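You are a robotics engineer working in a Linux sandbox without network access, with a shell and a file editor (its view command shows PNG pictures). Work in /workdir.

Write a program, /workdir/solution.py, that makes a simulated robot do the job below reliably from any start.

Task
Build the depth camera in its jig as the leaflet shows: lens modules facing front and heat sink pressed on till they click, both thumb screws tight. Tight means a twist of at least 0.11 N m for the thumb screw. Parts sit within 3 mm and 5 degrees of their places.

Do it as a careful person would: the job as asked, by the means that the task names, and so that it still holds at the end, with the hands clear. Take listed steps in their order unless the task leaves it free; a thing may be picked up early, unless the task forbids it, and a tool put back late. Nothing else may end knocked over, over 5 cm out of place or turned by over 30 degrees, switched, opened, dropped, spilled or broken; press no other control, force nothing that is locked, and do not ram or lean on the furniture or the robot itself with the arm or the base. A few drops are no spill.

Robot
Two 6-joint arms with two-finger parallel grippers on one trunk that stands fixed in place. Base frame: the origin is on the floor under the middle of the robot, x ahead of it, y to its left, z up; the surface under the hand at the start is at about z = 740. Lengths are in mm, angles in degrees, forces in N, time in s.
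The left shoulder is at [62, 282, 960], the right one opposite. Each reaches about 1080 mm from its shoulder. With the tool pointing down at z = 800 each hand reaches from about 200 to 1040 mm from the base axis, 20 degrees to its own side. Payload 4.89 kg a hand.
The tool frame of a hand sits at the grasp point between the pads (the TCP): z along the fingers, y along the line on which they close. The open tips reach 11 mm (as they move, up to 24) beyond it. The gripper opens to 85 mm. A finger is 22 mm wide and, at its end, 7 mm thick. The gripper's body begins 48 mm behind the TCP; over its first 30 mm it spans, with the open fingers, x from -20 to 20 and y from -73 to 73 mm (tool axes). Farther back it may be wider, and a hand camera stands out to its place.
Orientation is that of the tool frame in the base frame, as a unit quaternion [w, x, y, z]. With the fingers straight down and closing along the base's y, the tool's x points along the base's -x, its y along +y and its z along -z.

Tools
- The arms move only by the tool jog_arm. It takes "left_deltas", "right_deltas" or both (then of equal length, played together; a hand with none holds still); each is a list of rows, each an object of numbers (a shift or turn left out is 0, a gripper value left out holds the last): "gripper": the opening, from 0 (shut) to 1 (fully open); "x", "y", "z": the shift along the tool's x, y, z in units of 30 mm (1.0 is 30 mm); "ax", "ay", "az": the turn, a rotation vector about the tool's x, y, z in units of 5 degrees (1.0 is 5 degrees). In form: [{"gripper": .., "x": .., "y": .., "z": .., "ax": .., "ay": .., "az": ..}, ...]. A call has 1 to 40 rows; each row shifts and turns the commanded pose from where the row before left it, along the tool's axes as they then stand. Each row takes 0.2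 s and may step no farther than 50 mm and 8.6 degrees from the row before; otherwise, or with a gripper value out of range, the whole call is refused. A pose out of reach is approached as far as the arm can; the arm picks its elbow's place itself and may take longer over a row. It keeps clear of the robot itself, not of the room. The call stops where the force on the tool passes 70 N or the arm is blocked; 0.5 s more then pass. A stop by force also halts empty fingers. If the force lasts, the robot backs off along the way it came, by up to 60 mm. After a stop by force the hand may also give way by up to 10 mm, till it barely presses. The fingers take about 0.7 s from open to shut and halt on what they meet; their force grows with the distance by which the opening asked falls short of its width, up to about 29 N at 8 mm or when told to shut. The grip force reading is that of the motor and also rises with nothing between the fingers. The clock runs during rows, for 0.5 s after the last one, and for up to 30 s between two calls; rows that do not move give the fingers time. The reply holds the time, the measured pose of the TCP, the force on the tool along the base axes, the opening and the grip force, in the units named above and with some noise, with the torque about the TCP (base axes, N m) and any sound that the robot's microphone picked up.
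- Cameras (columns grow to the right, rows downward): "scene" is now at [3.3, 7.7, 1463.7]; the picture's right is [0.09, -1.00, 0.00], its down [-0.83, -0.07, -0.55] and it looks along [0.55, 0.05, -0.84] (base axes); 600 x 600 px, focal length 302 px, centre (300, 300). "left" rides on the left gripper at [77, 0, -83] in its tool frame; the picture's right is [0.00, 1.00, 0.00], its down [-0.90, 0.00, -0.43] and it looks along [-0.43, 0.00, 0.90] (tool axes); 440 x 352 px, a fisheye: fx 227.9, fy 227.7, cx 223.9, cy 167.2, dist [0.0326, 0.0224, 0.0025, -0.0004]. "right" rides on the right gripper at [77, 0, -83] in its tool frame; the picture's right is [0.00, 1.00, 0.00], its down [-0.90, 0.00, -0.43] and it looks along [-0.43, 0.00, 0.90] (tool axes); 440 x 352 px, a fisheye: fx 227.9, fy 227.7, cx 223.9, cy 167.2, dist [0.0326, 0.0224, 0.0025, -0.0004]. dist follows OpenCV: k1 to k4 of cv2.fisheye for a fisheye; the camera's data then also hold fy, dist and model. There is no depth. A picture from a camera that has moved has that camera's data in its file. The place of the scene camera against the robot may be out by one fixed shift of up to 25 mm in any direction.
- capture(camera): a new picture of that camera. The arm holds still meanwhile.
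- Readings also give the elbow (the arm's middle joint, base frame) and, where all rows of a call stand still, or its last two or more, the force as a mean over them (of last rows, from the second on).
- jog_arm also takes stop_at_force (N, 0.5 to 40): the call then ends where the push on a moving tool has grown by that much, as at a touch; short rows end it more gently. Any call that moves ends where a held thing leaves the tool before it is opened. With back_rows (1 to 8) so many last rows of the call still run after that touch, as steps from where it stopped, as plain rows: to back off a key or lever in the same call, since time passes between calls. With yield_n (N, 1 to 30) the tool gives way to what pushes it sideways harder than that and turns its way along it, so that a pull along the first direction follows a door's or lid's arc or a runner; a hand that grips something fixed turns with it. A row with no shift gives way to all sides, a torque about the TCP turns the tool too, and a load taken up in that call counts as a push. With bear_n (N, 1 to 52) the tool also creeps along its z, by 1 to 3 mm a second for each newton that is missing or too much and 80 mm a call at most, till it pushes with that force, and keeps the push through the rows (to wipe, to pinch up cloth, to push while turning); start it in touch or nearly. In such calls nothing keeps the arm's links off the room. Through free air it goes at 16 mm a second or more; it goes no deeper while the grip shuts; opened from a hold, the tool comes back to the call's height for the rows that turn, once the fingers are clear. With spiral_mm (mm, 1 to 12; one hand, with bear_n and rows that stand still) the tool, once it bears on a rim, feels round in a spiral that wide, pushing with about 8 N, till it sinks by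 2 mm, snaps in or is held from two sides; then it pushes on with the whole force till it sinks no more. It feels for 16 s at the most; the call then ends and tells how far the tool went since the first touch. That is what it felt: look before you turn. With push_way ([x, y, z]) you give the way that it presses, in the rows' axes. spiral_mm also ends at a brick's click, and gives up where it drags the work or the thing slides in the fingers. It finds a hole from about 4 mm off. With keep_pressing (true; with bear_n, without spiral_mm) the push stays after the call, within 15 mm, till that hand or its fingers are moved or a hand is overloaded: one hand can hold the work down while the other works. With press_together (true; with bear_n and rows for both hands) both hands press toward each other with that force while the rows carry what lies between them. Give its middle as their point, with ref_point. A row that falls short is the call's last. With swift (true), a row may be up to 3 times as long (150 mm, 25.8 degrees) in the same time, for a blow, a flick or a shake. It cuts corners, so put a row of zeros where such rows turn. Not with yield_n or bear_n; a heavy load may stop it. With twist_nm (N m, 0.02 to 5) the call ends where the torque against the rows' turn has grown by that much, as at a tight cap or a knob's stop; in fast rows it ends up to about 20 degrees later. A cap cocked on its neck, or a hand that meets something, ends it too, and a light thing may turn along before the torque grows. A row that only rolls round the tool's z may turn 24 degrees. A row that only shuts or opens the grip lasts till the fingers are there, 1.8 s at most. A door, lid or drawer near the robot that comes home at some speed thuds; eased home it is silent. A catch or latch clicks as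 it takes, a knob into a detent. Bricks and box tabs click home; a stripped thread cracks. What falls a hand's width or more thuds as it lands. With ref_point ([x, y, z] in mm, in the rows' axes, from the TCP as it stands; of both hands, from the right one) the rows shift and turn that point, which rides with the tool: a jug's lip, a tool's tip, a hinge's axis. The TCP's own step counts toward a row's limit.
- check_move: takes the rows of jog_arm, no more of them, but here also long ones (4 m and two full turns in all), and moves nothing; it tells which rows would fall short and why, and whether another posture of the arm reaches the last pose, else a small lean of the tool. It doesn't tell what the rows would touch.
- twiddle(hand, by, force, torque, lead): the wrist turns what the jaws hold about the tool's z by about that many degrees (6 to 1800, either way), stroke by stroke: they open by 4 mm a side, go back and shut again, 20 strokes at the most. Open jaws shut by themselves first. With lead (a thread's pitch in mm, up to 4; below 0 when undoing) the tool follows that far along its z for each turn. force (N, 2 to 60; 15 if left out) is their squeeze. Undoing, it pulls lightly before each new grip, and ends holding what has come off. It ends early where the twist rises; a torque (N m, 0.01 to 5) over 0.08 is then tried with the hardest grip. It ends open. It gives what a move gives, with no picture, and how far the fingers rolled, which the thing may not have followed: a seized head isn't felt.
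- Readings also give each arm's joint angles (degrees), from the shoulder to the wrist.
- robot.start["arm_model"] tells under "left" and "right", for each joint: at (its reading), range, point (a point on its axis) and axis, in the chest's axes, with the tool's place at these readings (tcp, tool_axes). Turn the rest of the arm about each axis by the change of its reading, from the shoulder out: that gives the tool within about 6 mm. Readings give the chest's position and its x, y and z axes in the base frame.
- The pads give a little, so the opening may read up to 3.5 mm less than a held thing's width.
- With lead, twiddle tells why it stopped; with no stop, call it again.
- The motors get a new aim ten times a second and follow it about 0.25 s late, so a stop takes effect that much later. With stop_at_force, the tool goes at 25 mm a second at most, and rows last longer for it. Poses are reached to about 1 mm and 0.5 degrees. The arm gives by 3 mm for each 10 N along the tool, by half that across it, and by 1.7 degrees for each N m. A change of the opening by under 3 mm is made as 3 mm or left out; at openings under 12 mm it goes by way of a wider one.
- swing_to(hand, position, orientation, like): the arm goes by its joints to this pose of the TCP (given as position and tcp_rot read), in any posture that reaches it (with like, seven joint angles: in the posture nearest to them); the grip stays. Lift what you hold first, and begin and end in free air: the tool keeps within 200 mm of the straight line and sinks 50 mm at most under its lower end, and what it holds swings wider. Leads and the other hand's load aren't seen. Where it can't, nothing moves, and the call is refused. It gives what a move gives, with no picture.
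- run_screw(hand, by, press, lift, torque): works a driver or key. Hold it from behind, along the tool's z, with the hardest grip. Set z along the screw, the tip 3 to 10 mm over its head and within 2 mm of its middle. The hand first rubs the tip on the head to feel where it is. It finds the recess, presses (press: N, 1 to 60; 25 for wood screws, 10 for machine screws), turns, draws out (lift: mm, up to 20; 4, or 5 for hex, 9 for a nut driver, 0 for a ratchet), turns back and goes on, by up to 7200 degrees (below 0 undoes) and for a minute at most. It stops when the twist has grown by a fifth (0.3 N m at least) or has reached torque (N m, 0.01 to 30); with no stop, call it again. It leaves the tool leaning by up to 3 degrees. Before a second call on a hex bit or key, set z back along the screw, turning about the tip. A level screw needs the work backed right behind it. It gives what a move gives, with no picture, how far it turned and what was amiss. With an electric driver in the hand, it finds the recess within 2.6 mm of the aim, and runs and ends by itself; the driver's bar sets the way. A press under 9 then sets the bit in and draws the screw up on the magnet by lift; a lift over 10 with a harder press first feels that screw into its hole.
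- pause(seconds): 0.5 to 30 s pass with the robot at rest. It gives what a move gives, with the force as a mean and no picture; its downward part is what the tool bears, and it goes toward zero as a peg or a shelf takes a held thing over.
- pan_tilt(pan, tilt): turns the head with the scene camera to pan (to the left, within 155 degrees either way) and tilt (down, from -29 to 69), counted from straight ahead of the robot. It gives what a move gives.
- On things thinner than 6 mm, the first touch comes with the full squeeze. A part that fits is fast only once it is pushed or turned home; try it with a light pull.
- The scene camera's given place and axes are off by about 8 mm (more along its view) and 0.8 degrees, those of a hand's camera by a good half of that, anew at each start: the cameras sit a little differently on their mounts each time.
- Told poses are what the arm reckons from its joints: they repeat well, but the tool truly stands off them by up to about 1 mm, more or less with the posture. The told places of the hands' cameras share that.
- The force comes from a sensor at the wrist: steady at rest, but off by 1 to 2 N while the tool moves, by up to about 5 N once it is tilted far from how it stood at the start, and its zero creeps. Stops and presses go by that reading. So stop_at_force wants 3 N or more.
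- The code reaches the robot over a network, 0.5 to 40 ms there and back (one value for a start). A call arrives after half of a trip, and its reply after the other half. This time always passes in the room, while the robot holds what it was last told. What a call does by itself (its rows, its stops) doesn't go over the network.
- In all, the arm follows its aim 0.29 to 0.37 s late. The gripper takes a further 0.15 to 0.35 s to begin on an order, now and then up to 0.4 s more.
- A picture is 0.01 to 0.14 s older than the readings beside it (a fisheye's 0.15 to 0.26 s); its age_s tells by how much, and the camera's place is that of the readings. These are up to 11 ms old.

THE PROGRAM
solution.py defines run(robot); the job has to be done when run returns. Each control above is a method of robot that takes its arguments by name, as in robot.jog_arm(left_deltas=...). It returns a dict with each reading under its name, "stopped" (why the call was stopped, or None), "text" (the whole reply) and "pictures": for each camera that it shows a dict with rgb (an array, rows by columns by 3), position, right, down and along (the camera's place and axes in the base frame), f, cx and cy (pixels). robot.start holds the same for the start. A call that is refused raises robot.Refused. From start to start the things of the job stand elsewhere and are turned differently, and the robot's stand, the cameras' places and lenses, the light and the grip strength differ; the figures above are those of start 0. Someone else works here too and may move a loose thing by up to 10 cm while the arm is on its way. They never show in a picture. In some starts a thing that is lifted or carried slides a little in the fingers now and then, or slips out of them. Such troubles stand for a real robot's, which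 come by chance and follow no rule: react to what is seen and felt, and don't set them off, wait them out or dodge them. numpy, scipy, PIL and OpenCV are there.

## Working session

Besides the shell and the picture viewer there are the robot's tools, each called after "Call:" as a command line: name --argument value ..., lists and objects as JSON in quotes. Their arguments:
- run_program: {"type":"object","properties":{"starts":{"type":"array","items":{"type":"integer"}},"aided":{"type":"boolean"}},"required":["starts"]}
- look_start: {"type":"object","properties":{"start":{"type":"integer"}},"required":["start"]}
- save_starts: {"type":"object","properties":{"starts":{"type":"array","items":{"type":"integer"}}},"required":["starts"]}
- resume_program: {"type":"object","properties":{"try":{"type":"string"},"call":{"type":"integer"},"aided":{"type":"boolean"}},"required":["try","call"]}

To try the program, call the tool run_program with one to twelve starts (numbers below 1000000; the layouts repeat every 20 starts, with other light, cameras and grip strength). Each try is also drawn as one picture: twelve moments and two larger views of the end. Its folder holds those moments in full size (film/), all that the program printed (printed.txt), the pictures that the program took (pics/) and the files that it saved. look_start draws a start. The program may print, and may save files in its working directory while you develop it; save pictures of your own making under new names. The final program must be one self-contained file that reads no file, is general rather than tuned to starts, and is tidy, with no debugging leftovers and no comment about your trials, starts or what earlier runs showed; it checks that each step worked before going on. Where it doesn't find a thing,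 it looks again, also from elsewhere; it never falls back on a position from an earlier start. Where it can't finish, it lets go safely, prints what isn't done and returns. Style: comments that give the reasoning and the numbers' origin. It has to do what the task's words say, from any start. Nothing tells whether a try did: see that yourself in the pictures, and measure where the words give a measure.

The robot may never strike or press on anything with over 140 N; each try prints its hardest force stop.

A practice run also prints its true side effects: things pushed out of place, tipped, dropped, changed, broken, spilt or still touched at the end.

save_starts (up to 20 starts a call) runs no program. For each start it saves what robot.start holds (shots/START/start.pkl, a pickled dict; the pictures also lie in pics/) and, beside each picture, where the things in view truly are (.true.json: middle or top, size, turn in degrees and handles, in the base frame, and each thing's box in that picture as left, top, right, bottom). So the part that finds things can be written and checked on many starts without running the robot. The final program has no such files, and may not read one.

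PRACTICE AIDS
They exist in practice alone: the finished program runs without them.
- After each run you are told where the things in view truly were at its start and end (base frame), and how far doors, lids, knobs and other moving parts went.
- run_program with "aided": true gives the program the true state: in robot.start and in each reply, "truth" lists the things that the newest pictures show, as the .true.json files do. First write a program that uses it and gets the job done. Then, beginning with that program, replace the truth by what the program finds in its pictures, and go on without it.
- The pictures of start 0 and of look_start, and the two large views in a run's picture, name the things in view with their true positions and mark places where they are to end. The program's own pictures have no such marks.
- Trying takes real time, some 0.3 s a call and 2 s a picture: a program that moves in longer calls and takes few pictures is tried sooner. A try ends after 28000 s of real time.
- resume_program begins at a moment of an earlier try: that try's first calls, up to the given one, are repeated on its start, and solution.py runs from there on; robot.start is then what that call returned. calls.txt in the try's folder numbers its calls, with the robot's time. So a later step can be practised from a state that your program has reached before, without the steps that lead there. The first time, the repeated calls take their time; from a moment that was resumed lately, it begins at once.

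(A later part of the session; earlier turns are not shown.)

```bash
cd /workdir && ls && cat build.sh && wc -l src/*.py dev/*.py
```

```text
__pycache__
build.sh
crop.py
dev
mont.py
pics
runs
shots
solution.py
src
start0
tl.py
v
#!/bin/bash
# build.sh [extra dev files]: solution.py = src/* + extras
cd /workdir; cat src/*.py "$@" > solution.py; python3 -m py_compile solution.py
   79 src/a_geom.py
  167 src/b_shape.py
  172 src/c_parts.py
  196 src/d_view.py
  146 src/e_find.py
  109 src/f_arm.py
   44 dev/base.py
   11 dev/c1.py
   38 dev/c2.py
    8 dev/c3.py
   10 dev/c4.py
   16 dev/c5.py
   11 dev/c6.py
   17 dev/c7.py
  114 dev/core0.py
   46 dev/data.py
   33 dev/dbg.py
   17 dev/e1.py
   38 dev/e2.py
   37 dev/e3.py
   16 dev/k.py
    6 dev/logs.py
   37 dev/m1.py
   28 dev/m2.py
   20 dev/m3.py
   74 dev/m4.py
   15 dev/m5.py
   33 dev/m6.py
   50 dev/m7.py
   79 dev/t1.py
   46 dev/t2.py
   35 dev/t3.py
   37 dev/tl.py
 1785 total
```

```bash
cd /workdir && cat src/a_geom.py src/b_shape.py src/c_parts.py
```

```text
from functools import cached_property, lru_cache

import cv2
import numpy as np
from scipy import ndimage
from scipy.spatial.transform import Rotation

# ---------------------------------------------------------------------------
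# Poses are 4 x 4 matrices in mm; angles are in degrees.
# ---------------------------------------------------------------------------
UP = np.array([0.0, 0.0, 1.0])


def unit(v):
    v = np.asarray(v, float)
    return v / np.maximum(np.linalg.norm(v, axis=-1, keepdims=True), 1e-12)


def pose(position=(0, 0, 0), axes=None):
    T = np.eye(4)
    T[:3, 3] = position
    if axes is not None:
        T[:3, :3] = axes
    return T


def shift(x=0.0, y=0.0, z=0.0):
    return pose((x, y, z))


def turn(x=0.0, y=0.0, z=0.0):
    """The pose that turns by the rotation vector (x, y, z)."""
    return pose(axes=cv2.Rodrigues(np.radians([x, y, z], dtype=float))[0])


def motion(six):
    """The pose of three shifts and a rotation vector."""
    return shift(*six[:3]) @ turn(*six[3:])


def inv(T):
    return pose(-T[:3, :3].T @ T[:3, 3], T[:3, :3].T)


def apply(T, points):
    return np.asarray(points, float) @ T[:3, :3].T + T[:3, 3]


def rotvec(T):
    return Rotation.from_matrix(T[:3, :3]).as_rotvec(degrees=True)


def apart(A, B):
    """The distance and the angle between two poses."""
    return np.linalg.norm(A[:3, 3] - B[:3, 3]), np.linalg.norm(rotvec(inv(A) @ B))


def angle(a, b):
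    return np.degrees(np.arccos(np.clip(unit(a) @ unit(b), -1, 1)))


def heading(v):
    return np.degrees(np.arctan2(v[1], v[0]))


def wrap(a):
    return (a + 180) % 360 - 180


def level(bearing):
    """The horizontal unit vector of that heading."""
    return np.array([np.cos(np.radians(bearing)), np.sin(np.radians(bearing)), 0.0])


def frame(position, z, y):
    """The pose whose z axis is z and whose y axis is as near to y as can be."""
    z = unit(z)
    x = unit(np.cross(y, z))
    return pose(position, np.stack([x, np.cross(z, x), z], 1))


# ---------------------------------------------------------------------------
# Shapes: the edges and colours that a camera sees of a thing, and the solids that it is made of.
# ---------------------------------------------------------------------------
SIGHT_LINES = unit(np.random.default_rng(0).normal(size=(400, 3)))    # about 10 degrees apart


def spokes_round(axis, n):
    t = 2 * np.pi * np.arange(n)[:, None] / n
    return np.cos(t) * np.eye(3)[(axis + 1) % 3] + np.sin(t) * np.eye(3)[(axis + 2) % 3]


class Shape:
    """Points along edges, painted patches of surface, and the boxes and rods that block a view or a finger."""

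    def __init__(self, spacing=2.0, grain=4.0):
        self.spacing, self.grain = spacing, grain
        self.points, self.tangents = np.zeros((0, 3)), np.zeros((0, 3))
        self.boxes, self.rods, self.patches = [], [], []

    def count(self, length):
        return max(1, int(round(length / self.spacing)))

    def add(self, points, tangents):
        self.points = np.vstack([self.points, points])
        self.tangents = np.vstack([self.tangents, np.broadcast_to(tangents, points.shape)])

    def line(self, a, b):
        a, b = np.array(a, float), np.array(b, float)
        length = np.linalg.norm(b - a)
        margin = min(1.0 / length, 0.4)    # corners blur into each other: keep 1 mm off them
        n = self.count(length)
        t = margin + (1 - 2 * margin) * (np.arange(n) + 0.5) / n
        self.add(a + t[:, None] * (b - a), (b - a) / length)

    def loop(self, corners):
        for a, b in zip(corners, corners[1:] + corners[:1]):
            self.line(a, b)

    def rectangle(self, x0, x1, y0, y1, z):
        self.loop([(x0, y0, z), (x1, y0, z), (x1, y1, z), (x0, y1, z)])

    def circle(self, centre, radius, axis=2):
        spokes = spokes_round(axis, max(10, self.count(2 * np.pi * radius)))
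        self.add(centre + radius * spokes, np.cross(np.eye(3)[axis], spokes))

    def steps(self, a, b):
        n = max(1, int(round((b - a) / self.grain)))
        return a + (b - a) * (np.arange(n) + 0.5) / n

    def face(self, low, high, axis, side, paint):
        """Paints the lower (side -1) or upper (1) face across that axis of the box from low to high."""
        ticks = [self.steps(a, b) for a, b in zip(low, high)]
        ticks[axis] = [high[axis] if side > 0 else low[axis]]
        points = np.stack(np.meshgrid(*ticks), -1).reshape(-1, 3)
        area = np.prod(np.delete(np.subtract(high, low), axis)) / len(points)
        self.patches += [(p, side * area * np.eye(3)[axis], paint) for p in points]

    def box(self, x0, x1, y0, y1, z0, z1, edges="top sides foot", paint=None):
        (x0, x1), (y0, y1) = sorted((x0, x1)), sorted((y0, y1))
        self.boxes.append([(x0, y0, z0), (x1, y1, z1)])
        for axis in range(3 if paint else 0):
            for side in (-1, 1):
                self.face(*self.boxes[-1], axis, side, paint)
        if "top" in edges:
            self.rectangle(x0, x1, y0, y1, z1)
        if "foot" in edges:
            self.rectangle(x0, x1, y0, y1, z0)
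        if "sides" in edges:
            for x in (x0, x1):
                for y in (y0, y1):
                    self.line((x, y, z0), (x, y, z1))

    def rod(self, start, length, radius, axis=2, edges="top sides foot", paint=None):
        start, along = np.array(start, float), np.eye(3)[axis]
        self.rods.append((start, length, radius, axis, self.count(length) if "sides" in edges else 0))
        if "foot" in edges:
            self.circle(start, radius, axis)
        if "top" in edges:
            self.circle(start + length * along, radius, axis)
        if paint:
            spokes, heights = spokes_round(axis, max(8, int(7 * radius / self.grain))), self.steps(0, length)
            wall, end = 2 * np.pi * radius * length / len(spokes) / len(heights), np.pi * radius ** 2 / len(spokes) / 2
            for spoke in spokes:
                self.patches += [(start + radius * spoke + h * along, wall * spoke, paint) for h in heights]
                for r in (0.5 * radius, 0.87 * radius):    # two rings of equal area
                    self.patches += [(start + r * spoke, -end * along, paint),
                                     (start + r * spoke + length * along, end * along, paint)]

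    @cached_property
    def skin(self):
        """The patches that lie open: their places, their outward normals as long as their areas, their paints."""
        points, normals, paints = (np.array(column) for column in zip(*self.patches))
        bare = self.distance(points + 0.2 * unit(normals)) > 0
        return points[bare].astype(np.float32), normals[bare].astype(np.float32), paints[bare]

    @cached_property
    def skin_in_sight(self):
        """For each of SIGHT_LINES, which patches of the skin are not hidden by the shape itself."""
        return np.array([~self.hides(self.skin[0], self.centre + 200 * line) for line in SIGHT_LINES])

    @cached_property
    def hull(self):
        """Points along the edges of the solids, to measure how near they come to another shape."""
        wire = Shape(3.0)
        for (x0, y0, z0), (x1, y1, z1) in self.boxes:
            wire.box(x0, x1, y0, y1, z0, z1)
            wire.add(np.array(np.meshgrid((x0, x1), (y0, y1), (z0, z1))).reshape(3, -1).T, UP)
        for start, length, radius, axis, _ in self.rods:
            wire.rod(start, length, radius, axis)
        return wire.points

    @cached_property
    def centre(self):
        return (self.hull.min(0) + self.hull.max(0)) / 2

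    @cached_property
    def radius(self):
        return np.linalg.norm(self.hull - self.centre, axis=1).max()

    def distance(self, points):
        """How far each point is from the solids; below 0 inside them."""
        beyond = [np.maximum(np.subtract(low, points), points - high) for low, high in self.boxes]
        for start, length, radius, axis, _ in self.rods:
            p = points - start
            beyond.append(np.stack([np.linalg.norm(np.delete(p, axis, 1), axis=1) - radius,
                                    np.abs(p[:, axis] - length / 2) - length / 2], 1))
        return np.min([np.linalg.norm(np.maximum(b, 0), axis=1) + np.minimum(b.max(1), 0) for b in beyond], 0)

    def edges(self, eye):
        """All edge points and directions, with the outlines of the rods as seen from eye."""
        points, tangents = [self.points], [self.tangents]
        for start, length, radius, axis, n in self.rods:
            along = np.eye(3)[axis]
            to_eye = (eye - start) * (1 - along)
            c = min(radius / max(np.linalg.norm(to_eye), 1e-6), 1.0)
            spine = start + along * (1 + (length - 2) * (np.arange(n)[:, None] + 0.5) / max(n, 1))
            for side in (-1, 1):
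                out = c * unit(to_eye) + side * np.sqrt(1 - c * c) * np.cross(along, unit(to_eye))
                points.append(spine + radius * out)
                tangents.append(np.tile(along, (n, 1)))
        return np.vstack(points), np.vstack(tangents)

    def hides(self, points, eye, grow=-0.05):
        """Which of the points lie behind the solids, each grown by that much, as seen from eye."""
        d = eye - points
        d = np.where(np.abs(d) < 1e-9, 1e-9, d)
        hidden = np.zeros(len(points), bool)
        if self.boxes:
            b = np.array(self.boxes, float)
            t0 = (b[:, 0, None] - grow - points) / d
            t1 = (b[:, 1, None] + grow - points) / d
            enter, leave = np.minimum(t0, t1).max(2), np.maximum(t0, t1).min(2)
            hidden |= ((enter < leave) & (leave > 0) & (enter < 1)).any(0)
        for start, length, radius, axis, _ in self.rods:
            across = [i for i in range(3) if i != axis]
            p, q = (points - start)[:, across], d[:, across]
            a, b = (q * q).sum(1), (p * q).sum(1)
            square = b * b - a * ((p * p).sum(1) - (radius + grow) ** 2)
            root = np.sqrt(np.maximum(square, 0))
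            t0 = (start[axis] - grow - points[:, axis]) / d[:, axis]
            t1 = (start[axis] + length + grow - points[:, axis]) / d[:, axis]
            enter = np.maximum((-b - root) / a, np.minimum(t0, t1))
            leave = np.minimum((root - b) / a, np.maximum(t0, t1))
            hidden |= (square > 0) & (enter < leave) & (leave > 0) & (enter < 1)
        return hidden


# ---------------------------------------------------------------------------
# The things. All sizes were measured on the parts with the hand cameras.
# Each part's frame is that of the finished camera seen from its front: x to the
# right, y to the back, z up.
# ---------------------------------------------------------------------------
BENCH_Z = 740.0      # the task's figure for the bench top
PAD_Z = 745.0        # the foam pads are 5 mm thick
JIG_Z = 750.0        # the jig's plate is 10 mm thick

CASE_FLOOR, CASE_TOP = 4.0, 36.0
POSTS = [(-40.0, 48.0), (40.0, 48.0)]
SOCKETS = {"red": (-30.0, -27.0), "yellow": (0.0, -27.0), "blue": (30.0, -27.0), "heat sink": (0.0, 27.0)}
BOARD_TOP, CAN_TOP = 2.0, 16.0
BOARD_IN_CASE = shift(0, -7, 8)     # the board's holes (y = 29) on the case's pins (y = 22)
PLATE_IN_CASE = shift(0, -56.1, CASE_FLOOR)
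COVER_IN_CASE = shift(0, 0, CASE_TOP + 4)
HEAD_RADIUS, HEAD_HEIGHT, SHAFT_LENGTH = 9.0, 13.5, 9.3
TUBE_HEIGHT, TUBE_RADIUS = 16.0, 10.0
TUBE_MOUTHS = [(75.0, 0.0, TUBE_HEIGHT), (75.0, 60.0, TUBE_HEIGHT)]    # on the right pad


def case_shape():
    """The case with its jig; the origin is the middle of the case's underside."""
    s = Shape(3.0, 12.0)
    s.box(-51.5, 51.5, -61, 61, 0, CASE_FLOOR, "", "beige")
    s.box(-51.5, 51.5, 58.3, 61, 0, CASE_TOP, "", "beige")
    s.loop([(x, y, CASE_TOP) for x, y in [(-51.4, -60.9), (-51.4, 60.9), (51.4, 60.9), (51.4, -60.9),
                                          (48.6, -60.9), (48.6, 58.1), (-48.6, 58.1), (-48.6, -60.9)]])
    s.line((-48, 58.1, CASE_FLOOR), (48, 58.1, CASE_FLOOR))
    s.box(-76.7, 76.7, -83.4, 83.4, -10, -0.3, "top")
    for k in (-1, 1):
        s.box(k * 48.6, k * 51.4, -60.9, 60.9, 0, CASE_TOP, "", "beige")
        s.line((k * 48.6, -50, CASE_FLOOR), (k * 48.6, 58, CASE_FLOOR))
        s.rod((k * 40, 48.1, CASE_FLOOR), CASE_TOP - CASE_FLOOR, 5.75, paint="yellow")
        s.circle((k * 40, 48.1, CASE_TOP), 2.6)
        for y0, y1 in ((-60.9, -58.7), (-53.5, -51.3)):
            s.box(k * 43.7, k * 48.6, y0, y1, CASE_FLOOR, 33.8, "top")
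        for j in (-1, 1):
            s.line((k * 51.4, j * 60.9, 10), (k * 51.4, j * 60.9, CASE_TOP))
            s.circle((k * 69.1, j * 76.1, -0.3), 4.9)
            s.box(k * 30, k * 52, j * 61.5, j * 71.5, -0.3, 2.5, "", "black")
            s.box(k * 52, k * 62, j * 35, j * 71.5, -0.3, 8, "", "black")
    return s


def pad_shape(side):
    """The origin is the middle of the top. The left pad has rails, the right one tubes and the plate's holder."""
    s = Shape(4.0, 12.0)
    s.box(-115, 115, -100, 100, BENCH_Z - PAD_Z, 0, "top")
    s.face(*s.boxes[-1], 2, 1, "pink")
    if side == "left":
        for x in (19.5, 69.5):
            s.box(x - 3.5, x + 3.5, 2, 86, 0, 8, "top")
    else:
        s.box(-81, 21, -80.5, -69.5, 0, 8, "top")
        for x, y, z in TUBE_MOUTHS:
            s.rod((x, y, 0), z, TUBE_RADIUS)
    return s


def board_shape():
    """The origin is the middle of the board's underside. The metal can is its handle."""
    s = Shape(2.5, 6.0)
    s.box(-41.8, 41.8, -40.8, 40.8, 0, BOARD_TOP, "top")
    s.face(*s.boxes[-1], 2, 1, "green")
    s.box(-19.8, 19.8, -1.8, 9.7, BOARD_TOP, CAN_TOP - 0.3, "top sides")
    s.face(*s.boxes[-1], 2, 1, "grey")
    s.box(-8.2, 8.2, 19.8, 34.2, BOARD_TOP, 2.5, "top")
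    for k in (-1, 1):
        s.circle((k * 33, 29, BOARD_TOP), 2.65)
    for name, (x, y) in SOCKETS.items():
        a, b = (18.55, 9.55) if name == "heat sink" else (9.55, 8.55)
        for wall in (0, 1.95):
            s.rectangle(x - a - wall, x + a + wall, y - b - wall, y + b + wall, 4.6)
        for k in (-1, 1):
            for wall in ((x + k * a, x + k * (a + 1.95), y - b, y + b), (x - a, x + a, y + k * b, y + k * (b + 1.95))):
                s.box(*wall, BOARD_TOP, 4.5, "")
                s.face(*s.boxes[-1], 2, 1, "black" if name == "heat sink" else name)
    return s


def lens_shape(paint):
    """The origin is the middle of the foot; the barrel points to -y. Only its chamfer tells the foot from a flank."""
    s = Shape(1.5, 4.0)
    s.box(-9, 9, -8, 8, 2, 19, paint=paint)
    s.box(-7.9, 7.9, -6.9, 6.9, 0, 2, "foot", paint)
    s.rod((0, -13, 10.8), 5, 5.75, axis=1, paint="black")
    return s


def sink_shape():
    """The origin is the middle of the foot; five fins run along x. Its flanks mirror whatever it stands on."""
    s = Shape(2.0, 4.0)
    s.box(-17.9, 17.9, -9, 9, 0, 17.7, "top sides", "odd")
    s.face(*s.boxes[-1], 2, 1, "fins")
    for y in np.arange(-7.1, 8, 2.03):
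        s.line((-17, y, 17.7), (17, y, 17.7))
    return s


def plate_shape():
    """The origin is the middle of the lower edge."""
    s = Shape(2.0, 5.0)
    s.box(-47.2, 47.2, -1.85, 1.85, 3.6, 27.6, "")
    s.box(-43.6, 43.6, -1.85, 1.85, 0, 31.2, "", "teal")
    # The three windows show no teal, nor does the strip that stands in the holder.
    s.patches = [(p, *rest) for p, *rest in s.patches
                 if p[2] > 8 and min(np.hypot(p[0] - x, p[2] - 15.1) for x in (-30, 0, 30)) > 9.5]
    outline = [(-43.6, 0), (-47.2, 3.6), (-47.2, 27.6), (-43.6, 31.2), (43.6, 31.2), (47.2, 27.6), (47.2, 3.6), (43.6, 0)]
    for y in (-1.85, 1.85):
        s.loop([(x, y, z) for x, z in outline])
        for x in (-30, 0, 30):
            s.circle((x, y, 15.1), 9.5, axis=1)
    for x, z in outline:
        s.line((x, -1.85, z), (x, 1.85, z))
    return s


def cover_shape():
    """The origin is the middle of the upper face; a rim under the cover fits into the case."""
    s = Shape(3.0, 8.0)
    s.box(-51.3, 51.3, -60.9, 60.9, -4, 0, "top")
    s.face(*s.boxes[-1], 2, 1, "beige")
    s.box(-7.35, 7.35, -33.6, 29.1, 0, 11.6)
    s.face(*s.boxes[-1], 2, 1, "beige")
    for x, y in POSTS:
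        s.circle((x, y, 0), 3.0)
        s.circle((x, y, 0), 3.0)    # twice, for only the holes tell the back from the front
    return s


def screw_shape():
    """The origin is where the shaft meets the head; z points out of the head."""
    s = Shape(1.5, 3.5)
    # The head's rims and the tip are rounded: their edges show 0.9 mm short of the ends.
    s.rod((0, 0, 0.9), HEAD_HEIGHT - 1.7, HEAD_RADIUS, paint="black")
    s.rod((0, 0, 0.9 - SHAFT_LENGTH), SHAFT_LENGTH, 2.3, edges="sides foot", paint="steel")
    return s


def tube_shape():
    """A screw's stand on the pad; the origin is its mouth."""
    s = Shape(1.5)
    s.rod((0, 0, -TUBE_HEIGHT), TUBE_HEIGHT, TUBE_RADIUS)
    s.circle((0, 0, 0), 2.85)
    return s


def tip_reach(gap):
    """How far the finger tips stand beyond the TCP: they swing on 57.5 mm links, from 11 mm (open) to 24."""
    return np.sqrt(57.5 ** 2 - (gap / 2 - 5.5) ** 2) - 33.0


@lru_cache(maxsize=64)
def hand_shape(gap):
    """The gripper in its tool frame. Its edges are those of the pads that face the camera."""
    s, tip = Shape(1.5), tip_reach(gap)
    for k in (-1, 1):
        inner, outer = k * (gap / 2 + 1.4), k * (gap / 2 + 6.6)
        s.loop([(11, inner, tip - 3.9), (11, outer, tip - 3.9), (11, outer, tip - 37.9), (11, inner, tip - 37.9)])
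        s.box(-11, 11, k * gap / 2, k * (gap / 2 + 7), tip - 38, tip, "")
        s.box(-8, 8, k * gap / 2, k * (gap / 2 + 13), tip - 38, tip - 6, "")
        s.box(-13, 13, k * gap / 2, k * (gap / 2 + 20), tip - 50, tip - 34, "")
        s.box(-19, 19, k * (gap / 2 + 1), k * (gap / 2 + 32), -60, tip - 45, "")
    s.box(-20, 20, -73, 73, -90, -52, "")
    s.box(-60, 40, -45, 45, -150, -75, "")
    return s


CASE, TUBE = case_shape(), tube_shape()
```

```bash
cd /workdir && cat src/d_view.py src/e_find.py src/f_arm.py
```

```text
# ---------------------------------------------------------------------------
# Pictures, and fitting shapes to their edges.
# ---------------------------------------------------------------------------
MOUNT = frame((77, 0, -83), (-0.430, 0, 0.903), (-0.903, 0, -0.430))    # a hand's camera in its tool frame

# A paint is told by the log ratios of red and of blue to green, after dividing by the bench's grey. Light and
# shade move it along a line: the table gives the two ends and the scatter round it, as measured in the pictures.
PAINTS = {"red": ((0.5, 0), (1.2, -0.07), 0.15), "yellow": ((0.2, -0.5), (0.25, -1.3), 0.15),
          "blue": ((-0.05, 0.35), (-0.5, 0.55), 0.12), "green": ((-0.15, -0.13), (-0.8, -0.48), 0.1),
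          "teal": ((-0.12, 0.06), (-0.6, 0.12), 0.06), "beige": ((0.06, -0.07), (0.08, -0.16), 0.04),
          "pink": ((0.2, 0.025), (0.35, 0.02), 0.07), "grey": ((0, 0), (0, 0.02), 0.09),
          "black": ((0, 0), (0.1, 0.02), 0.13)}


def bench_colour(rgb):
    """The commonest of the nearly neutral colours in a picture."""
    pixels = cv2.blur(rgb.astype(np.float32), (5, 5))[::3, ::3].reshape(-1, 3)
    pixels = pixels[(pixels.min(1) > 70) & (pixels.max(1) < 245)]
    tints = np.log(pixels[:, [0, 2]] / pixels[:, [1]])
    counts = ndimage.gaussian_filter(np.histogram2d(*tints.T, 40, [[-0.2, 0.2]] * 2)[0], 1)
    commonest = np.array(np.unravel_index(counts.argmax(), counts.shape)) / 100 - 0.195
    return np.median(pixels[np.linalg.norm(tints - commonest, axis=1) < 0.025], 0)


class View:
    """One picture of a hand camera, with all that tells where it was taken from."""

    def __init__(self, picture, arm):
        self.rgb = picture["rgb"]
        # Scaled to one mean brightness, so that edge strengths mean the same in any light.
        self.image = self.rgb.astype(np.float32) * np.float32(140 / max(np.percentile(self.rgb, 70), 20))
        self.size = np.array(self.rgb.shape[1::-1])
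        self.focal = np.array([picture["f"], picture["fy"]])
        self.centre = np.array([picture["cx"], picture["cy"]])
        self.dist = np.asarray(picture["dist"], float)
        self.told = frame(picture["position"], picture["along"], picture["down"])
        self.tool = self.told @ inv(MOUNT)
        self.arm, self.gap = arm, arm.gap
        self.hand = hand_shape(round(arm.gap, 1))

    @property
    def pose(self):
        return self.told @ self.arm.mount_error

    def pixels(self, local):
        """Points in the camera's own frame to pixels, by OpenCV's fisheye model."""
        r = np.maximum(np.hypot(local[..., 0], local[..., 1]), 1e-9)
        t = np.arctan2(r, local[..., 2])
        bent = t * np.polyval([*self.dist[::-1], 1.0], t * t)
        return local[..., :2] * (bent / r)[..., None] * self.focal + self.centre

    def project(self, points):
        return self.pixels(apply(inv(self.pose), points))

    def rays(self, uv):
        m = (np.asarray(uv, float) - self.centre) / self.focal
        bent = np.maximum(np.linalg.norm(m, axis=-1), 1e-9)
        t = bent
        for _ in range(10):
            t = bent / np.polyval([*self.dist[::-1], 1.0], t * t)
        local = np.concatenate([m * (np.sin(t) / bent)[..., None], np.cos(t)[..., None]], -1)
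        return local @ self.pose[:3, :3].T

    def on_plane(self, uv, z):
        d, eye = self.rays(uv), self.pose[:3, 3]
        return eye + d * ((z - eye[2]) / np.minimum(d[..., 2], -1e-3))[..., None]

    def sees(self, points, others=(), margin=4):
        """Which points (base frame) are in the picture and hidden neither by the hand nor by the others."""
        uv, eye = self.project(points), self.pose[:3, 3]
        free = ((uv > margin) & (uv < self.size - 1 - margin)).all(1)
        for shape, T, grow in [(self.hand, self.tool, 1.2)] + [(s, T, -0.05) for s, T in others]:
            free &= ~shape.hides(apply(inv(T), points), apply(inv(T), eye), grow)
        return free

    @cached_property
    def open_pixels(self):
        """1 where the picture shows the room, 0 on the hand and along the border."""
        grid = np.stack(np.meshgrid(*(np.arange(1.5, n, 4) for n in self.size)), -1)
        to_tool = inv(self.tool) @ self.pose
        far = apply(inv(self.tool), self.pose[:3, 3] + 300 * self.rays(grid.reshape(-1, 2)))
        free = ~self.hand.hides(far, to_tool[:3, 3], 3.0).reshape(grid.shape[:2])
        free = np.kron(free, np.ones((4, 4), np.float32))
        return np.pad(free[1:-1, 1:-1], 1)

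    @cached_property
    def paints(self):
        """For each paint a map from 1 (the pixel has it) to -1 (it has not); 0 where nothing is known."""
        colour = cv2.GaussianBlur(self.rgb.astype(np.float32), (0, 0), 0.8) / np.float32(self.arm.white)
        logs = np.log(colour + 0.1)    # the 0.1 keeps the grain of dark pixels from looking like colour
        tint, light = logs[..., [0, 2]] - logs[..., [1]], colour.max(2)
        maps = {}
        for name, (a, b, scatter) in PAINTS.items():
            along = np.subtract(b, a)
            off = tint - a - np.clip((tint - a) @ along / (along @ along), 0, 1)[..., None] * along
            maps[name] = np.exp(-0.5 * (off ** 2).sum(2) / scatter ** 2)
        maps["black"] *= np.clip((0.68 - light) / 0.2, 0, 1)
        # Parts lie on the pads and hide them: only the bare bench speaks against a pad.
        maps["pink"] = 0.5 + 0.5 * (maps["pink"] - maps["grey"] * (1 - maps["beige"]) * (1 - maps["pink"]))
        # Bare metal has no colour of its own. It shows as grey that differs from the ground round it.
        ground = cv2.medianBlur(self.rgb, 61) / np.float32(self.arm.white)
        maps["odd"] = np.clip(np.linalg.norm(colour - ground, axis=2) / 0.3, 0, 1)
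        maps["steel"] = maps["grey"] * maps["odd"] * np.clip((light - 0.3) / 0.15, 0, 1)
        ripple = np.sqrt(cv2.GaussianBlur((light - cv2.GaussianBlur(light, (0, 0), 2)) ** 2, (0, 0), 2))
        maps["fins"] = cv2.GaussianBlur(maps["grey"] * np.maximum(maps["odd"], np.clip(ripple / 0.08, 0, 1))
                                        * np.clip((cv2.GaussianBlur(light, (0, 0), 2) - 0.4) / 0.15, 0, 1), (0, 0), 1)
        return {name: np.float32((2 * m - 1) * self.open_pixels) for name, m in maps.items()}

    def outline(self, shape, T, others=()):
        """The visible edge points of a shape: in its own frame, in the picture, and their directions there."""
        eye = apply(inv(T), self.pose[:3, 3])
        points, tangents = shape.edges(eye)
        placed = apply(T, points)
        uv = self.project(placed)
        d = self.project(apply(T, points + tangents)) - uv
        keep = np.linalg.norm(d, axis=1) > 0.3 * self.focal[0] / np.linalg.norm(eye)    # not seen end on
        if shape is not self.hand:
            keep &= ~shape.hides(points, eye) & self.sees(placed, others)
        return points[keep], uv[keep], unit(d[keep])


def sample(image, uv, how=cv2.INTER_LINEAR):
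    flat = np.asarray(uv, np.float32).reshape(-1, np.shape(uv)[-2], 2)
    values = cv2.remap(image, flat[..., 0], flat[..., 1], how, borderMode=cv2.BORDER_REPLICATE)
    return values.reshape(*np.shape(uv)[:-1], -1)


class Matches:
    """For each visible edge point of a shape, the colour step in the picture within reach pixels across it."""

    def __init__(self, view, shape, T, reach, others=()):
        self.view = view
        self.points, uv, along = view.outline(shape, T, others)
        self.normals = along[:, ::-1] * [-1, 1]
        self.offsets = self.weights = np.zeros(len(uv))
        self.found = uv
        if not len(uv):
            return
        s = np.arange(-reach - 1.5, reach + 1.51, 0.25)
        across = uv[:, None] + s[:, None] * self.normals[:, None]
        profile = sum(sample(view.image, across + k * along[:, None], cv2.INTER_CUBIC) for k in (-1.2, 0, 1.2)) / 3
        slope = np.linalg.norm(ndimage.gaussian_filter1d(profile, 2, axis=1, order=1) * 4, axis=2)
        before, here, after = slope[:, :-2], slope[:, 1:-1], slope[:, 2:]
        peaks = (here >= before) & (here > after) & (np.abs(s[1:-1]) <= reach)
        merit = peaks * np.minimum(here, 25) * np.exp(-0.5 * (s[1:-1] / (0.6 * reach)) ** 2)
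        best = np.arange(len(uv)), merit.argmax(1)
        a, b, c = before[best], here[best], after[best]
        # Grain alone makes steps of up to about 3 grey levels a pixel; from 15 on an edge is beyond doubt.
        self.weights = np.clip((b - 3) / 12, 0, 1) * (merit[best] > 0)
        top = s[1:-1][best[1]] + 0.125 * (a - c) / np.minimum(a - 2 * b + c, -1e-6)
        self.offsets = np.where(self.weights > 0, top, 0)
        self.found = uv + self.offsets[:, None] * self.normals

    def errors(self, in_camera):
        return ((self.view.pixels(apply(in_camera, self.points)) - self.found) * self.normals).sum(1)

    def agreement(self):
        return self.weights * np.exp(-0.5 * (self.offsets / 0.7) ** 2)


def improve(errors, x, weights, scale, sigmas):
    """One robust Gauss-Newton step on errors(x), with a pull of x towards zero as loose as sigmas."""
    e = errors(x)
    J = np.stack([(errors(x + 0.01 * d) - e) / 0.01 for d in np.eye(len(x))], 1)
    pull, step = 1 / np.asarray(sigmas, float) ** 2, np.zeros(len(x))
    for _ in range(5):
        w = weights / (1 + ((e + J @ step) / scale) ** 2) ** 2
        step = -np.linalg.solve(J.T @ (J * w[:, None]) + np.diag(pull), J.T @ (w * e) + pull * x)
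    return x + step


def fit(shape, guess, views, sigmas, reaches=(3, 2, 1.5, 1.2), others=(), about=None):
    """Moves a shape onto its edges in the views. Gives the pose and the share of the edges that agree.

    sigmas are the shifts and turns to be expected, in the frame about (the guess itself if none is given).
    """
    about = guess if about is None else about
    own, x = inv(about) @ guess, np.zeros(6)
    cameras = [inv(view.pose) @ about for view in views]
    for reach in reaches:
        sets = [Matches(view, shape, about @ motion(x) @ own, reach, others) for view in views]

        def errors(x):
            T = motion(x) @ own
            return np.concatenate([m.errors(camera @ T) for m, camera in zip(sets, cameras)])

        x = improve(errors, x, np.concatenate([m.weights for m in sets]), 0.5 * reach, sigmas)
    T = about @ motion(x) @ own
    return T, agreement(shape, T, views, others)


def agreement(shape, T, views, others=()):
    shares = np.concatenate([Matches(view, shape, T, 1.5, others).agreement() for view in views])
    return shares.sum() / (len(shares) + 8)    # a few chance hits on a mostly hidden shape must not count


# ---------------------------------------------------------------------------
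# Finding things: a colour tells roughly where, the painted skin how it lies, the edges exactly.
# ---------------------------------------------------------------------------
RANDOM = np.random.default_rng(0)


def spots(paint, size, views):
    """The places on the bench where a patch of that paint and length stands out, best first."""
    cell = 3.0
    grid = np.stack(np.meshgrid(np.arange(250, 1050, cell), np.arange(-750, 750, cell), [BENCH_Z + 15]), -1)[:, :, 0]
    found, seen = 0, 0
    for view in views:
        uv = view.project(grid)
        # Flat lines of sight smear every upright thing over the bench, so they count for little.
        weight = np.clip(unit(view.pose[:3, 3] - grid)[..., 2] - 0.55, 0, 0.3)
        found += weight * np.maximum(sample(view.paints[paint], uv)[..., 0], 0)
        seen += weight * sample(view.open_pixels, uv)[..., 0]
    share = ndimage.gaussian_filter(found / np.maximum(seen, 0.2), 0.25 * size / cell)
    # A lead or a long edge of the same colour goes on beyond the patch.
    ring = [ndimage.shift(share, spoke[:2] * (0.85 * size + 8) / cell, order=0) for spoke in spokes_round(2, 16)]
    merit = share - 0.7 * np.max(ring, 0)
    peaks = (share == ndimage.maximum_filter(share, int(size / cell))) & (merit > 0.01)
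    return list(grid[peaks][np.argsort(-merit[peaks])])


def evidence(shape, poses, views):
    """For each pose: the skin's area (mm2) that shows the right paint less that with a wrong one, and all in sight."""
    points, normals, paints = shape.skin
    names, layer = np.unique(paints, return_inverse=True)
    net = whole = 0
    for view in views:
        in_camera = np.float32(inv(view.pose) @ poses)
        axes = in_camera[:, :3, :3].transpose(0, 2, 1)
        local = points @ axes + in_camera[:, None, :3, 3]
        to_eye = -(axes @ in_camera[:, :3, 3:])[..., 0] - shape.centre
        area = np.maximum(-((normals @ axes) * unit(local)).sum(2), 0) * shape.skin_in_sight[(to_eye @ SIGHT_LINES.T).argmax(1)]
        uv = np.clip(view.pixels(local), 0, view.size - 1) + layer[:, None] * [0, view.size[1]]
        values = sample(np.vstack([view.paints[name] for name in names]), uv)[..., 0]
        net, whole = net + (area * values).sum(1), whole + (area * (values != 0)).sum(1)
    return net / len(views), whole / len(views)


def paint_share(shape, T, views):
    """From 1, if all of the skin that is in sight shows its paint, to -1."""
    net, whole = evidence(shape, T[None], views)
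    return net[0] / (whole[0] + 20)


def jittered(poses, centre, shifts, turns):
    """Each pose shifted, and turned about centre (in its own frame), at random along and about the base's axes."""
    new = poses.copy()
    spin = Rotation.from_rotvec(RANDOM.normal(size=(len(poses), 3)) * turns, degrees=True).as_matrix()
    new[:, :3, :3] = spin @ poses[:, :3, :3]
    new[:, :3, 3] += (poses[:, :3, :3] - new[:, :3, :3]) @ centre + RANDOM.normal(size=(len(poses), 3)) * shifts
    return new


def search(shape, spot, views, ups, tilt):
    """The best few poses near that spot, by evolution from random ones. ups are the shape's axes that may point up."""
    corners, centre, radius = shape.hull[::max(1, len(shape.hull) // 150)], shape.centre, shape.radius

    def merit(poses):
        # Nothing sinks into the bench, and little lies higher than the pads and their rails.
        foot = (poses[:, 2, :3] @ corners.T).min(1) + poses[:, 2, 3] - BENCH_Z
        return evidence(shape, poses, views)[0] - radius * (np.maximum(-1 - foot, 0) + 0.03 * np.maximum(foot - 5, 0))

    poses = np.array([turn(z=RANDOM.uniform(0, 360)) @ inv(frame((0, 0, 0), ups[i % len(ups)], (0.6, 0.5, 0.4)))
                      for i in range(360)])
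    poses[:, :3, 3] = spot - poses[:, :3, :3] @ centre
    poses = jittered(poses, centre, (0.15 * radius, 0.15 * radius, 2), (tilt / 2, tilt / 2, 0))
    merits = merit(poses)
    # Many lines of descent at first, so that look-alike poses are all tried; then fewer, with finer steps.
    for lines, step in ((36, 1.0), (18, 0.6), (9, 0.35), (4, 0.2)):
        best = np.argsort(-merits)[:lines]
        poses, merits = poses[best], merits[best]
        for _ in range(6):
            young = jittered(np.repeat(poses, 144 // lines, 0), centre, step * (1.5 + 0.04 * radius),
                             step * np.array([tilt / 3, tilt / 3, 9]))
            young_merits = merit(young).reshape(lines, -1)
            pick = young_merits.argmax(1)
            better = young_merits.max(1) > merits
            poses[better] = young.reshape(lines, -1, 4, 4)[better, pick[better]]
            merits = np.maximum(merits, young_merits.max(1))
    order = np.argsort(-merits)
    return poses[order], merits[order]


def settle(shape, guesses, views, others=()):
    """The best edge fit from any of the guesses, and then from shaken copies of it: edges side by side can trap a fit."""
    def best(poses):
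        return max((fit(shape, T, views, [3, 3, 3, 6, 6, 6], (4, 3, 2, 1.5, 1.2), others, T @ shift(*shape.centre))
                    for T in poses), key=lambda result: result[1] + 0.5 * paint_share(shape, result[0], views))

    T = best(guesses)[0]
    return best([T, shift(z=3) @ T, shift(z=-3) @ T, *jittered(np.array([T] * 5), shape.centre, (1, 1, 2), 3)])


def find_pad(shape, views, places):
    """A pad lies flat on the bench, with its back away from the robot."""
    results = [(None, 0.0)]
    for place in places:
        for T in search(shape, place, views, [UP], 0)[0]:
            results += [fit(shape, shift(*T[:2, 3], PAD_Z) @ turn(z=(heading(T[:3, 0]) + way) % 180 - 180), views,
                            [10, 10, 0.5, 0.1, 0.1, 5], (8, 6, 4, 3, 2, 1.5)) for way in (0, 90)]
    return max(results, key=lambda result: result[1])


def find_case(view, places):
    """The case as one picture shows it, wherever the camera truly sits, and the share of its edges that agree."""
    results = [(None, 0.0)]
    for place in places:
        T = search(CASE, place, [view], [UP], 0)[0][0]
        results += [fit(CASE, shift(*T[:2, 3], JIG_Z + off) @ turn(z=heading(T[:3, 0])), [view],
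                        [10, 10, 10, 0.5, 0.5, 5], (6, 4, 3, 2, 1.5)) for off in (-8, 0, 8)]
    return max(results, key=lambda result: result[1])


def calibrate(arm, views, case):
    """Finds how the camera truly sits on the hand, and the case as this arm reckons it, from views of the case."""
    x = np.zeros(12)

    def errors(x):
        mount, T = motion(x[:6]), case @ motion(x[6:])
        return np.concatenate([m.errors(inv(m.view.told @ mount) @ T) for m in sets]
                              + [m.errors(inv(MOUNT @ mount)) for m in pads])

    def step(scale):
        # The task gives the mount's error as about 4 mm and half a degree.
        return improve(errors, x, np.concatenate([m.weights for m in sets] + [4 * m.weights for m in pads]),
                       scale, [4, 4, 6, 0.5, 0.5, 0.5, 20, 20, 1, 0.3, 0.3, 10])

    # The case has many edges side by side, so each picture is first matched by itself.
    sets = [Matches(view, CASE, find_case(view, [apply(case, (0, 0, 15))])[0], 1.5) for view in views]
    pads = []
    for scale in (30, 8, 3, 1):
        x = step(scale)
    # Then the finger pads join in: they tie the camera to the grip.
    for reach in (6, 4, 3, 2, 1.5, 1.2):
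        arm.mount_error = motion(x[:6])
        sets = [Matches(view, CASE, case @ motion(x[6:]), min(reach, 2)) for view in views]
        pads = [Matches(view, view.hand, view.tool, reach) for view in views]
        x = step(0.5 * reach)
    arm.mount_error, case = motion(x[:6]), case @ motion(x[6:])
    return case, min(agreement(CASE, case, [view]) for view in views)


# ---------------------------------------------------------------------------
# The arms.
# ---------------------------------------------------------------------------
FULL_GAP = 85.0
FINGERS_DOWN = turn(y=180)     # the task's "straight down" pose: the camera is on the robot's side
GIVE = 0.5                     # mm that the arm gives for each newton, as measured when it presses down


class Trouble(Exception):
    """A step did not come out as it should."""


def hand_down(position, bearing=0.0, lean=0.0):
    """The tool pointing down, its camera looking towards that heading; a lean above 0 raises the camera."""
    return shift(*position) @ turn(z=bearing) @ FINGERS_DOWN @ turn(y=lean)


class Arm:
    def __init__(self, robot, side, state):
        self.robot, self.side, self.state = robot, side, state
        self.sign = 1 if side == "left" else -1
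        # The TCP's reading stands off the camera's told place by a fixed fraction of a mm. The camera's counts.
        told = robot.start["pictures"][side]
        self.bias = (frame(told["position"], told["along"], told["down"]) @ inv(MOUNT))[:3, 3] - state[side + "_position"]
        self.aim = self.pose    # the commanded pose, which the rows of jog_arm build on
        self.mount_error = np.eye(4)
        self.base_joint = np.array(robot.start["arm_model"][side]["point"][0][:2])
        self.heard = ""

    @property
    def pose(self):
        w, x, y, z = self.state[self.side + "_tcp_rot"]
        return pose(self.state[self.side + "_position"] + self.bias, Rotation.from_quat([x, y, z, w]).as_matrix())

    @property
    def gap(self):
        return self.state[self.side + "_finger_gap"]

    @property
    def force(self):
        return np.array(self.state.get(self.side + "_mean force", self.state[self.side + "_ft_force"]))

    def call(self, control, **arguments):
        reply = getattr(self.robot, control)(**arguments)
        if "clock" in reply:
            self.state.clear()
            self.state.update(reply)
        self.heard += reply["text"]
        return reply

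    def look(self):
        return View(self.call("capture", camera=self.side)["pictures"][self.side], self)

    def split(self, T):
        """A tool pose as its lean (a rotation vector) and its heading, counted from the middle of the wrist's range."""
        z = -T[:3, 2]
        lean = unit(np.cross(UP, z)) * angle(UP, z)
        bearing = heading(-(turn(*-lean) @ T)[:3, 0])
        return lean, wrap(bearing - self.middle(T[:3, 3]))

    def middle(self, position):
        """The heading of the arm's plane, at which the last joint reads 0. The wrist stands 134 mm off that plane."""
        out = position[:2] - self.base_joint
        return heading(out) + self.sign * np.degrees(np.arcsin(134 / max(np.linalg.norm(out), 200)))

    def path(self, start, goal, step):
        """Poses along a straight line. The turn goes the way that keeps the last joint within its 175 degrees."""
        (lean0, roll0), (lean1, roll1) = self.split(start), self.split(goal)
        a, b = start[:3, 3], goal[:3, 3]
        bearing0, bearing1 = roll0 + self.middle(a), roll1 + self.middle(b)
        turning = np.linalg.norm(lean1 - lean0) + abs(bearing1 - bearing0)
        n = int(max(np.linalg.norm(b - a) / step, turning / 8)) + 1
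        return [shift(*(a + t * (b - a))) @ turn(*(lean0 + t * (lean1 - lean0)))
                @ turn(z=bearing0 + t * (bearing1 - bearing0)) @ FINGERS_DOWN for t in np.arange(1, n + 1) / n]

    def rows(self, poses):
        steps = [inv(a) @ b for a, b in zip([self.aim] + poses, poses)]
        return [dict(zip(("x", "y", "z", "ax", "ay", "az"), map(float, [*(s[:3, 3] / 30), *(rotvec(s) / 5)])))
                for s in steps]

    def play(self, poses, gap=None, **options):
        """Runs through the poses. Gives the reason if the robot stopped on the way."""
        for i in range(0, len(poses), 40):
            part = poses[i:i + 40]
            rows = self.rows(part)
            if gap is not None and i == 0:
                rows[0]["gripper"] = float(np.clip(gap / FULL_GAP, 0, 1))
            stopped = self.call("jog_arm", **{self.side + "_deltas": rows}, **options)["stopped"]
            self.aim = self.pose if stopped else part[-1]
            if stopped:
                return stopped
        return None

    def move(self, *goals, step=45.0, gap=None, **options):
        """Moves through free air, by way of each goal."""
        poses, start = [], self.aim
        for goal in goals:
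            poses += self.path(poses[-1] if poses else start, goal, step)
        # Two rows of rest: the arm follows 0.37 s late at the worst, and a picture may be 0.26 s old.
        stopped = self.play(poses + poses[-1:] * 2, gap, **options)
        if apart(start, self.aim)[0] > 8 and apart(self.aim, self.pose)[0] > 0.5:
            self.aim = self.pose    # errors in the commanded pose must not add up
        return stopped

    def grip(self, gap):
        self.play([self.aim], gap)
        return self.gap
```

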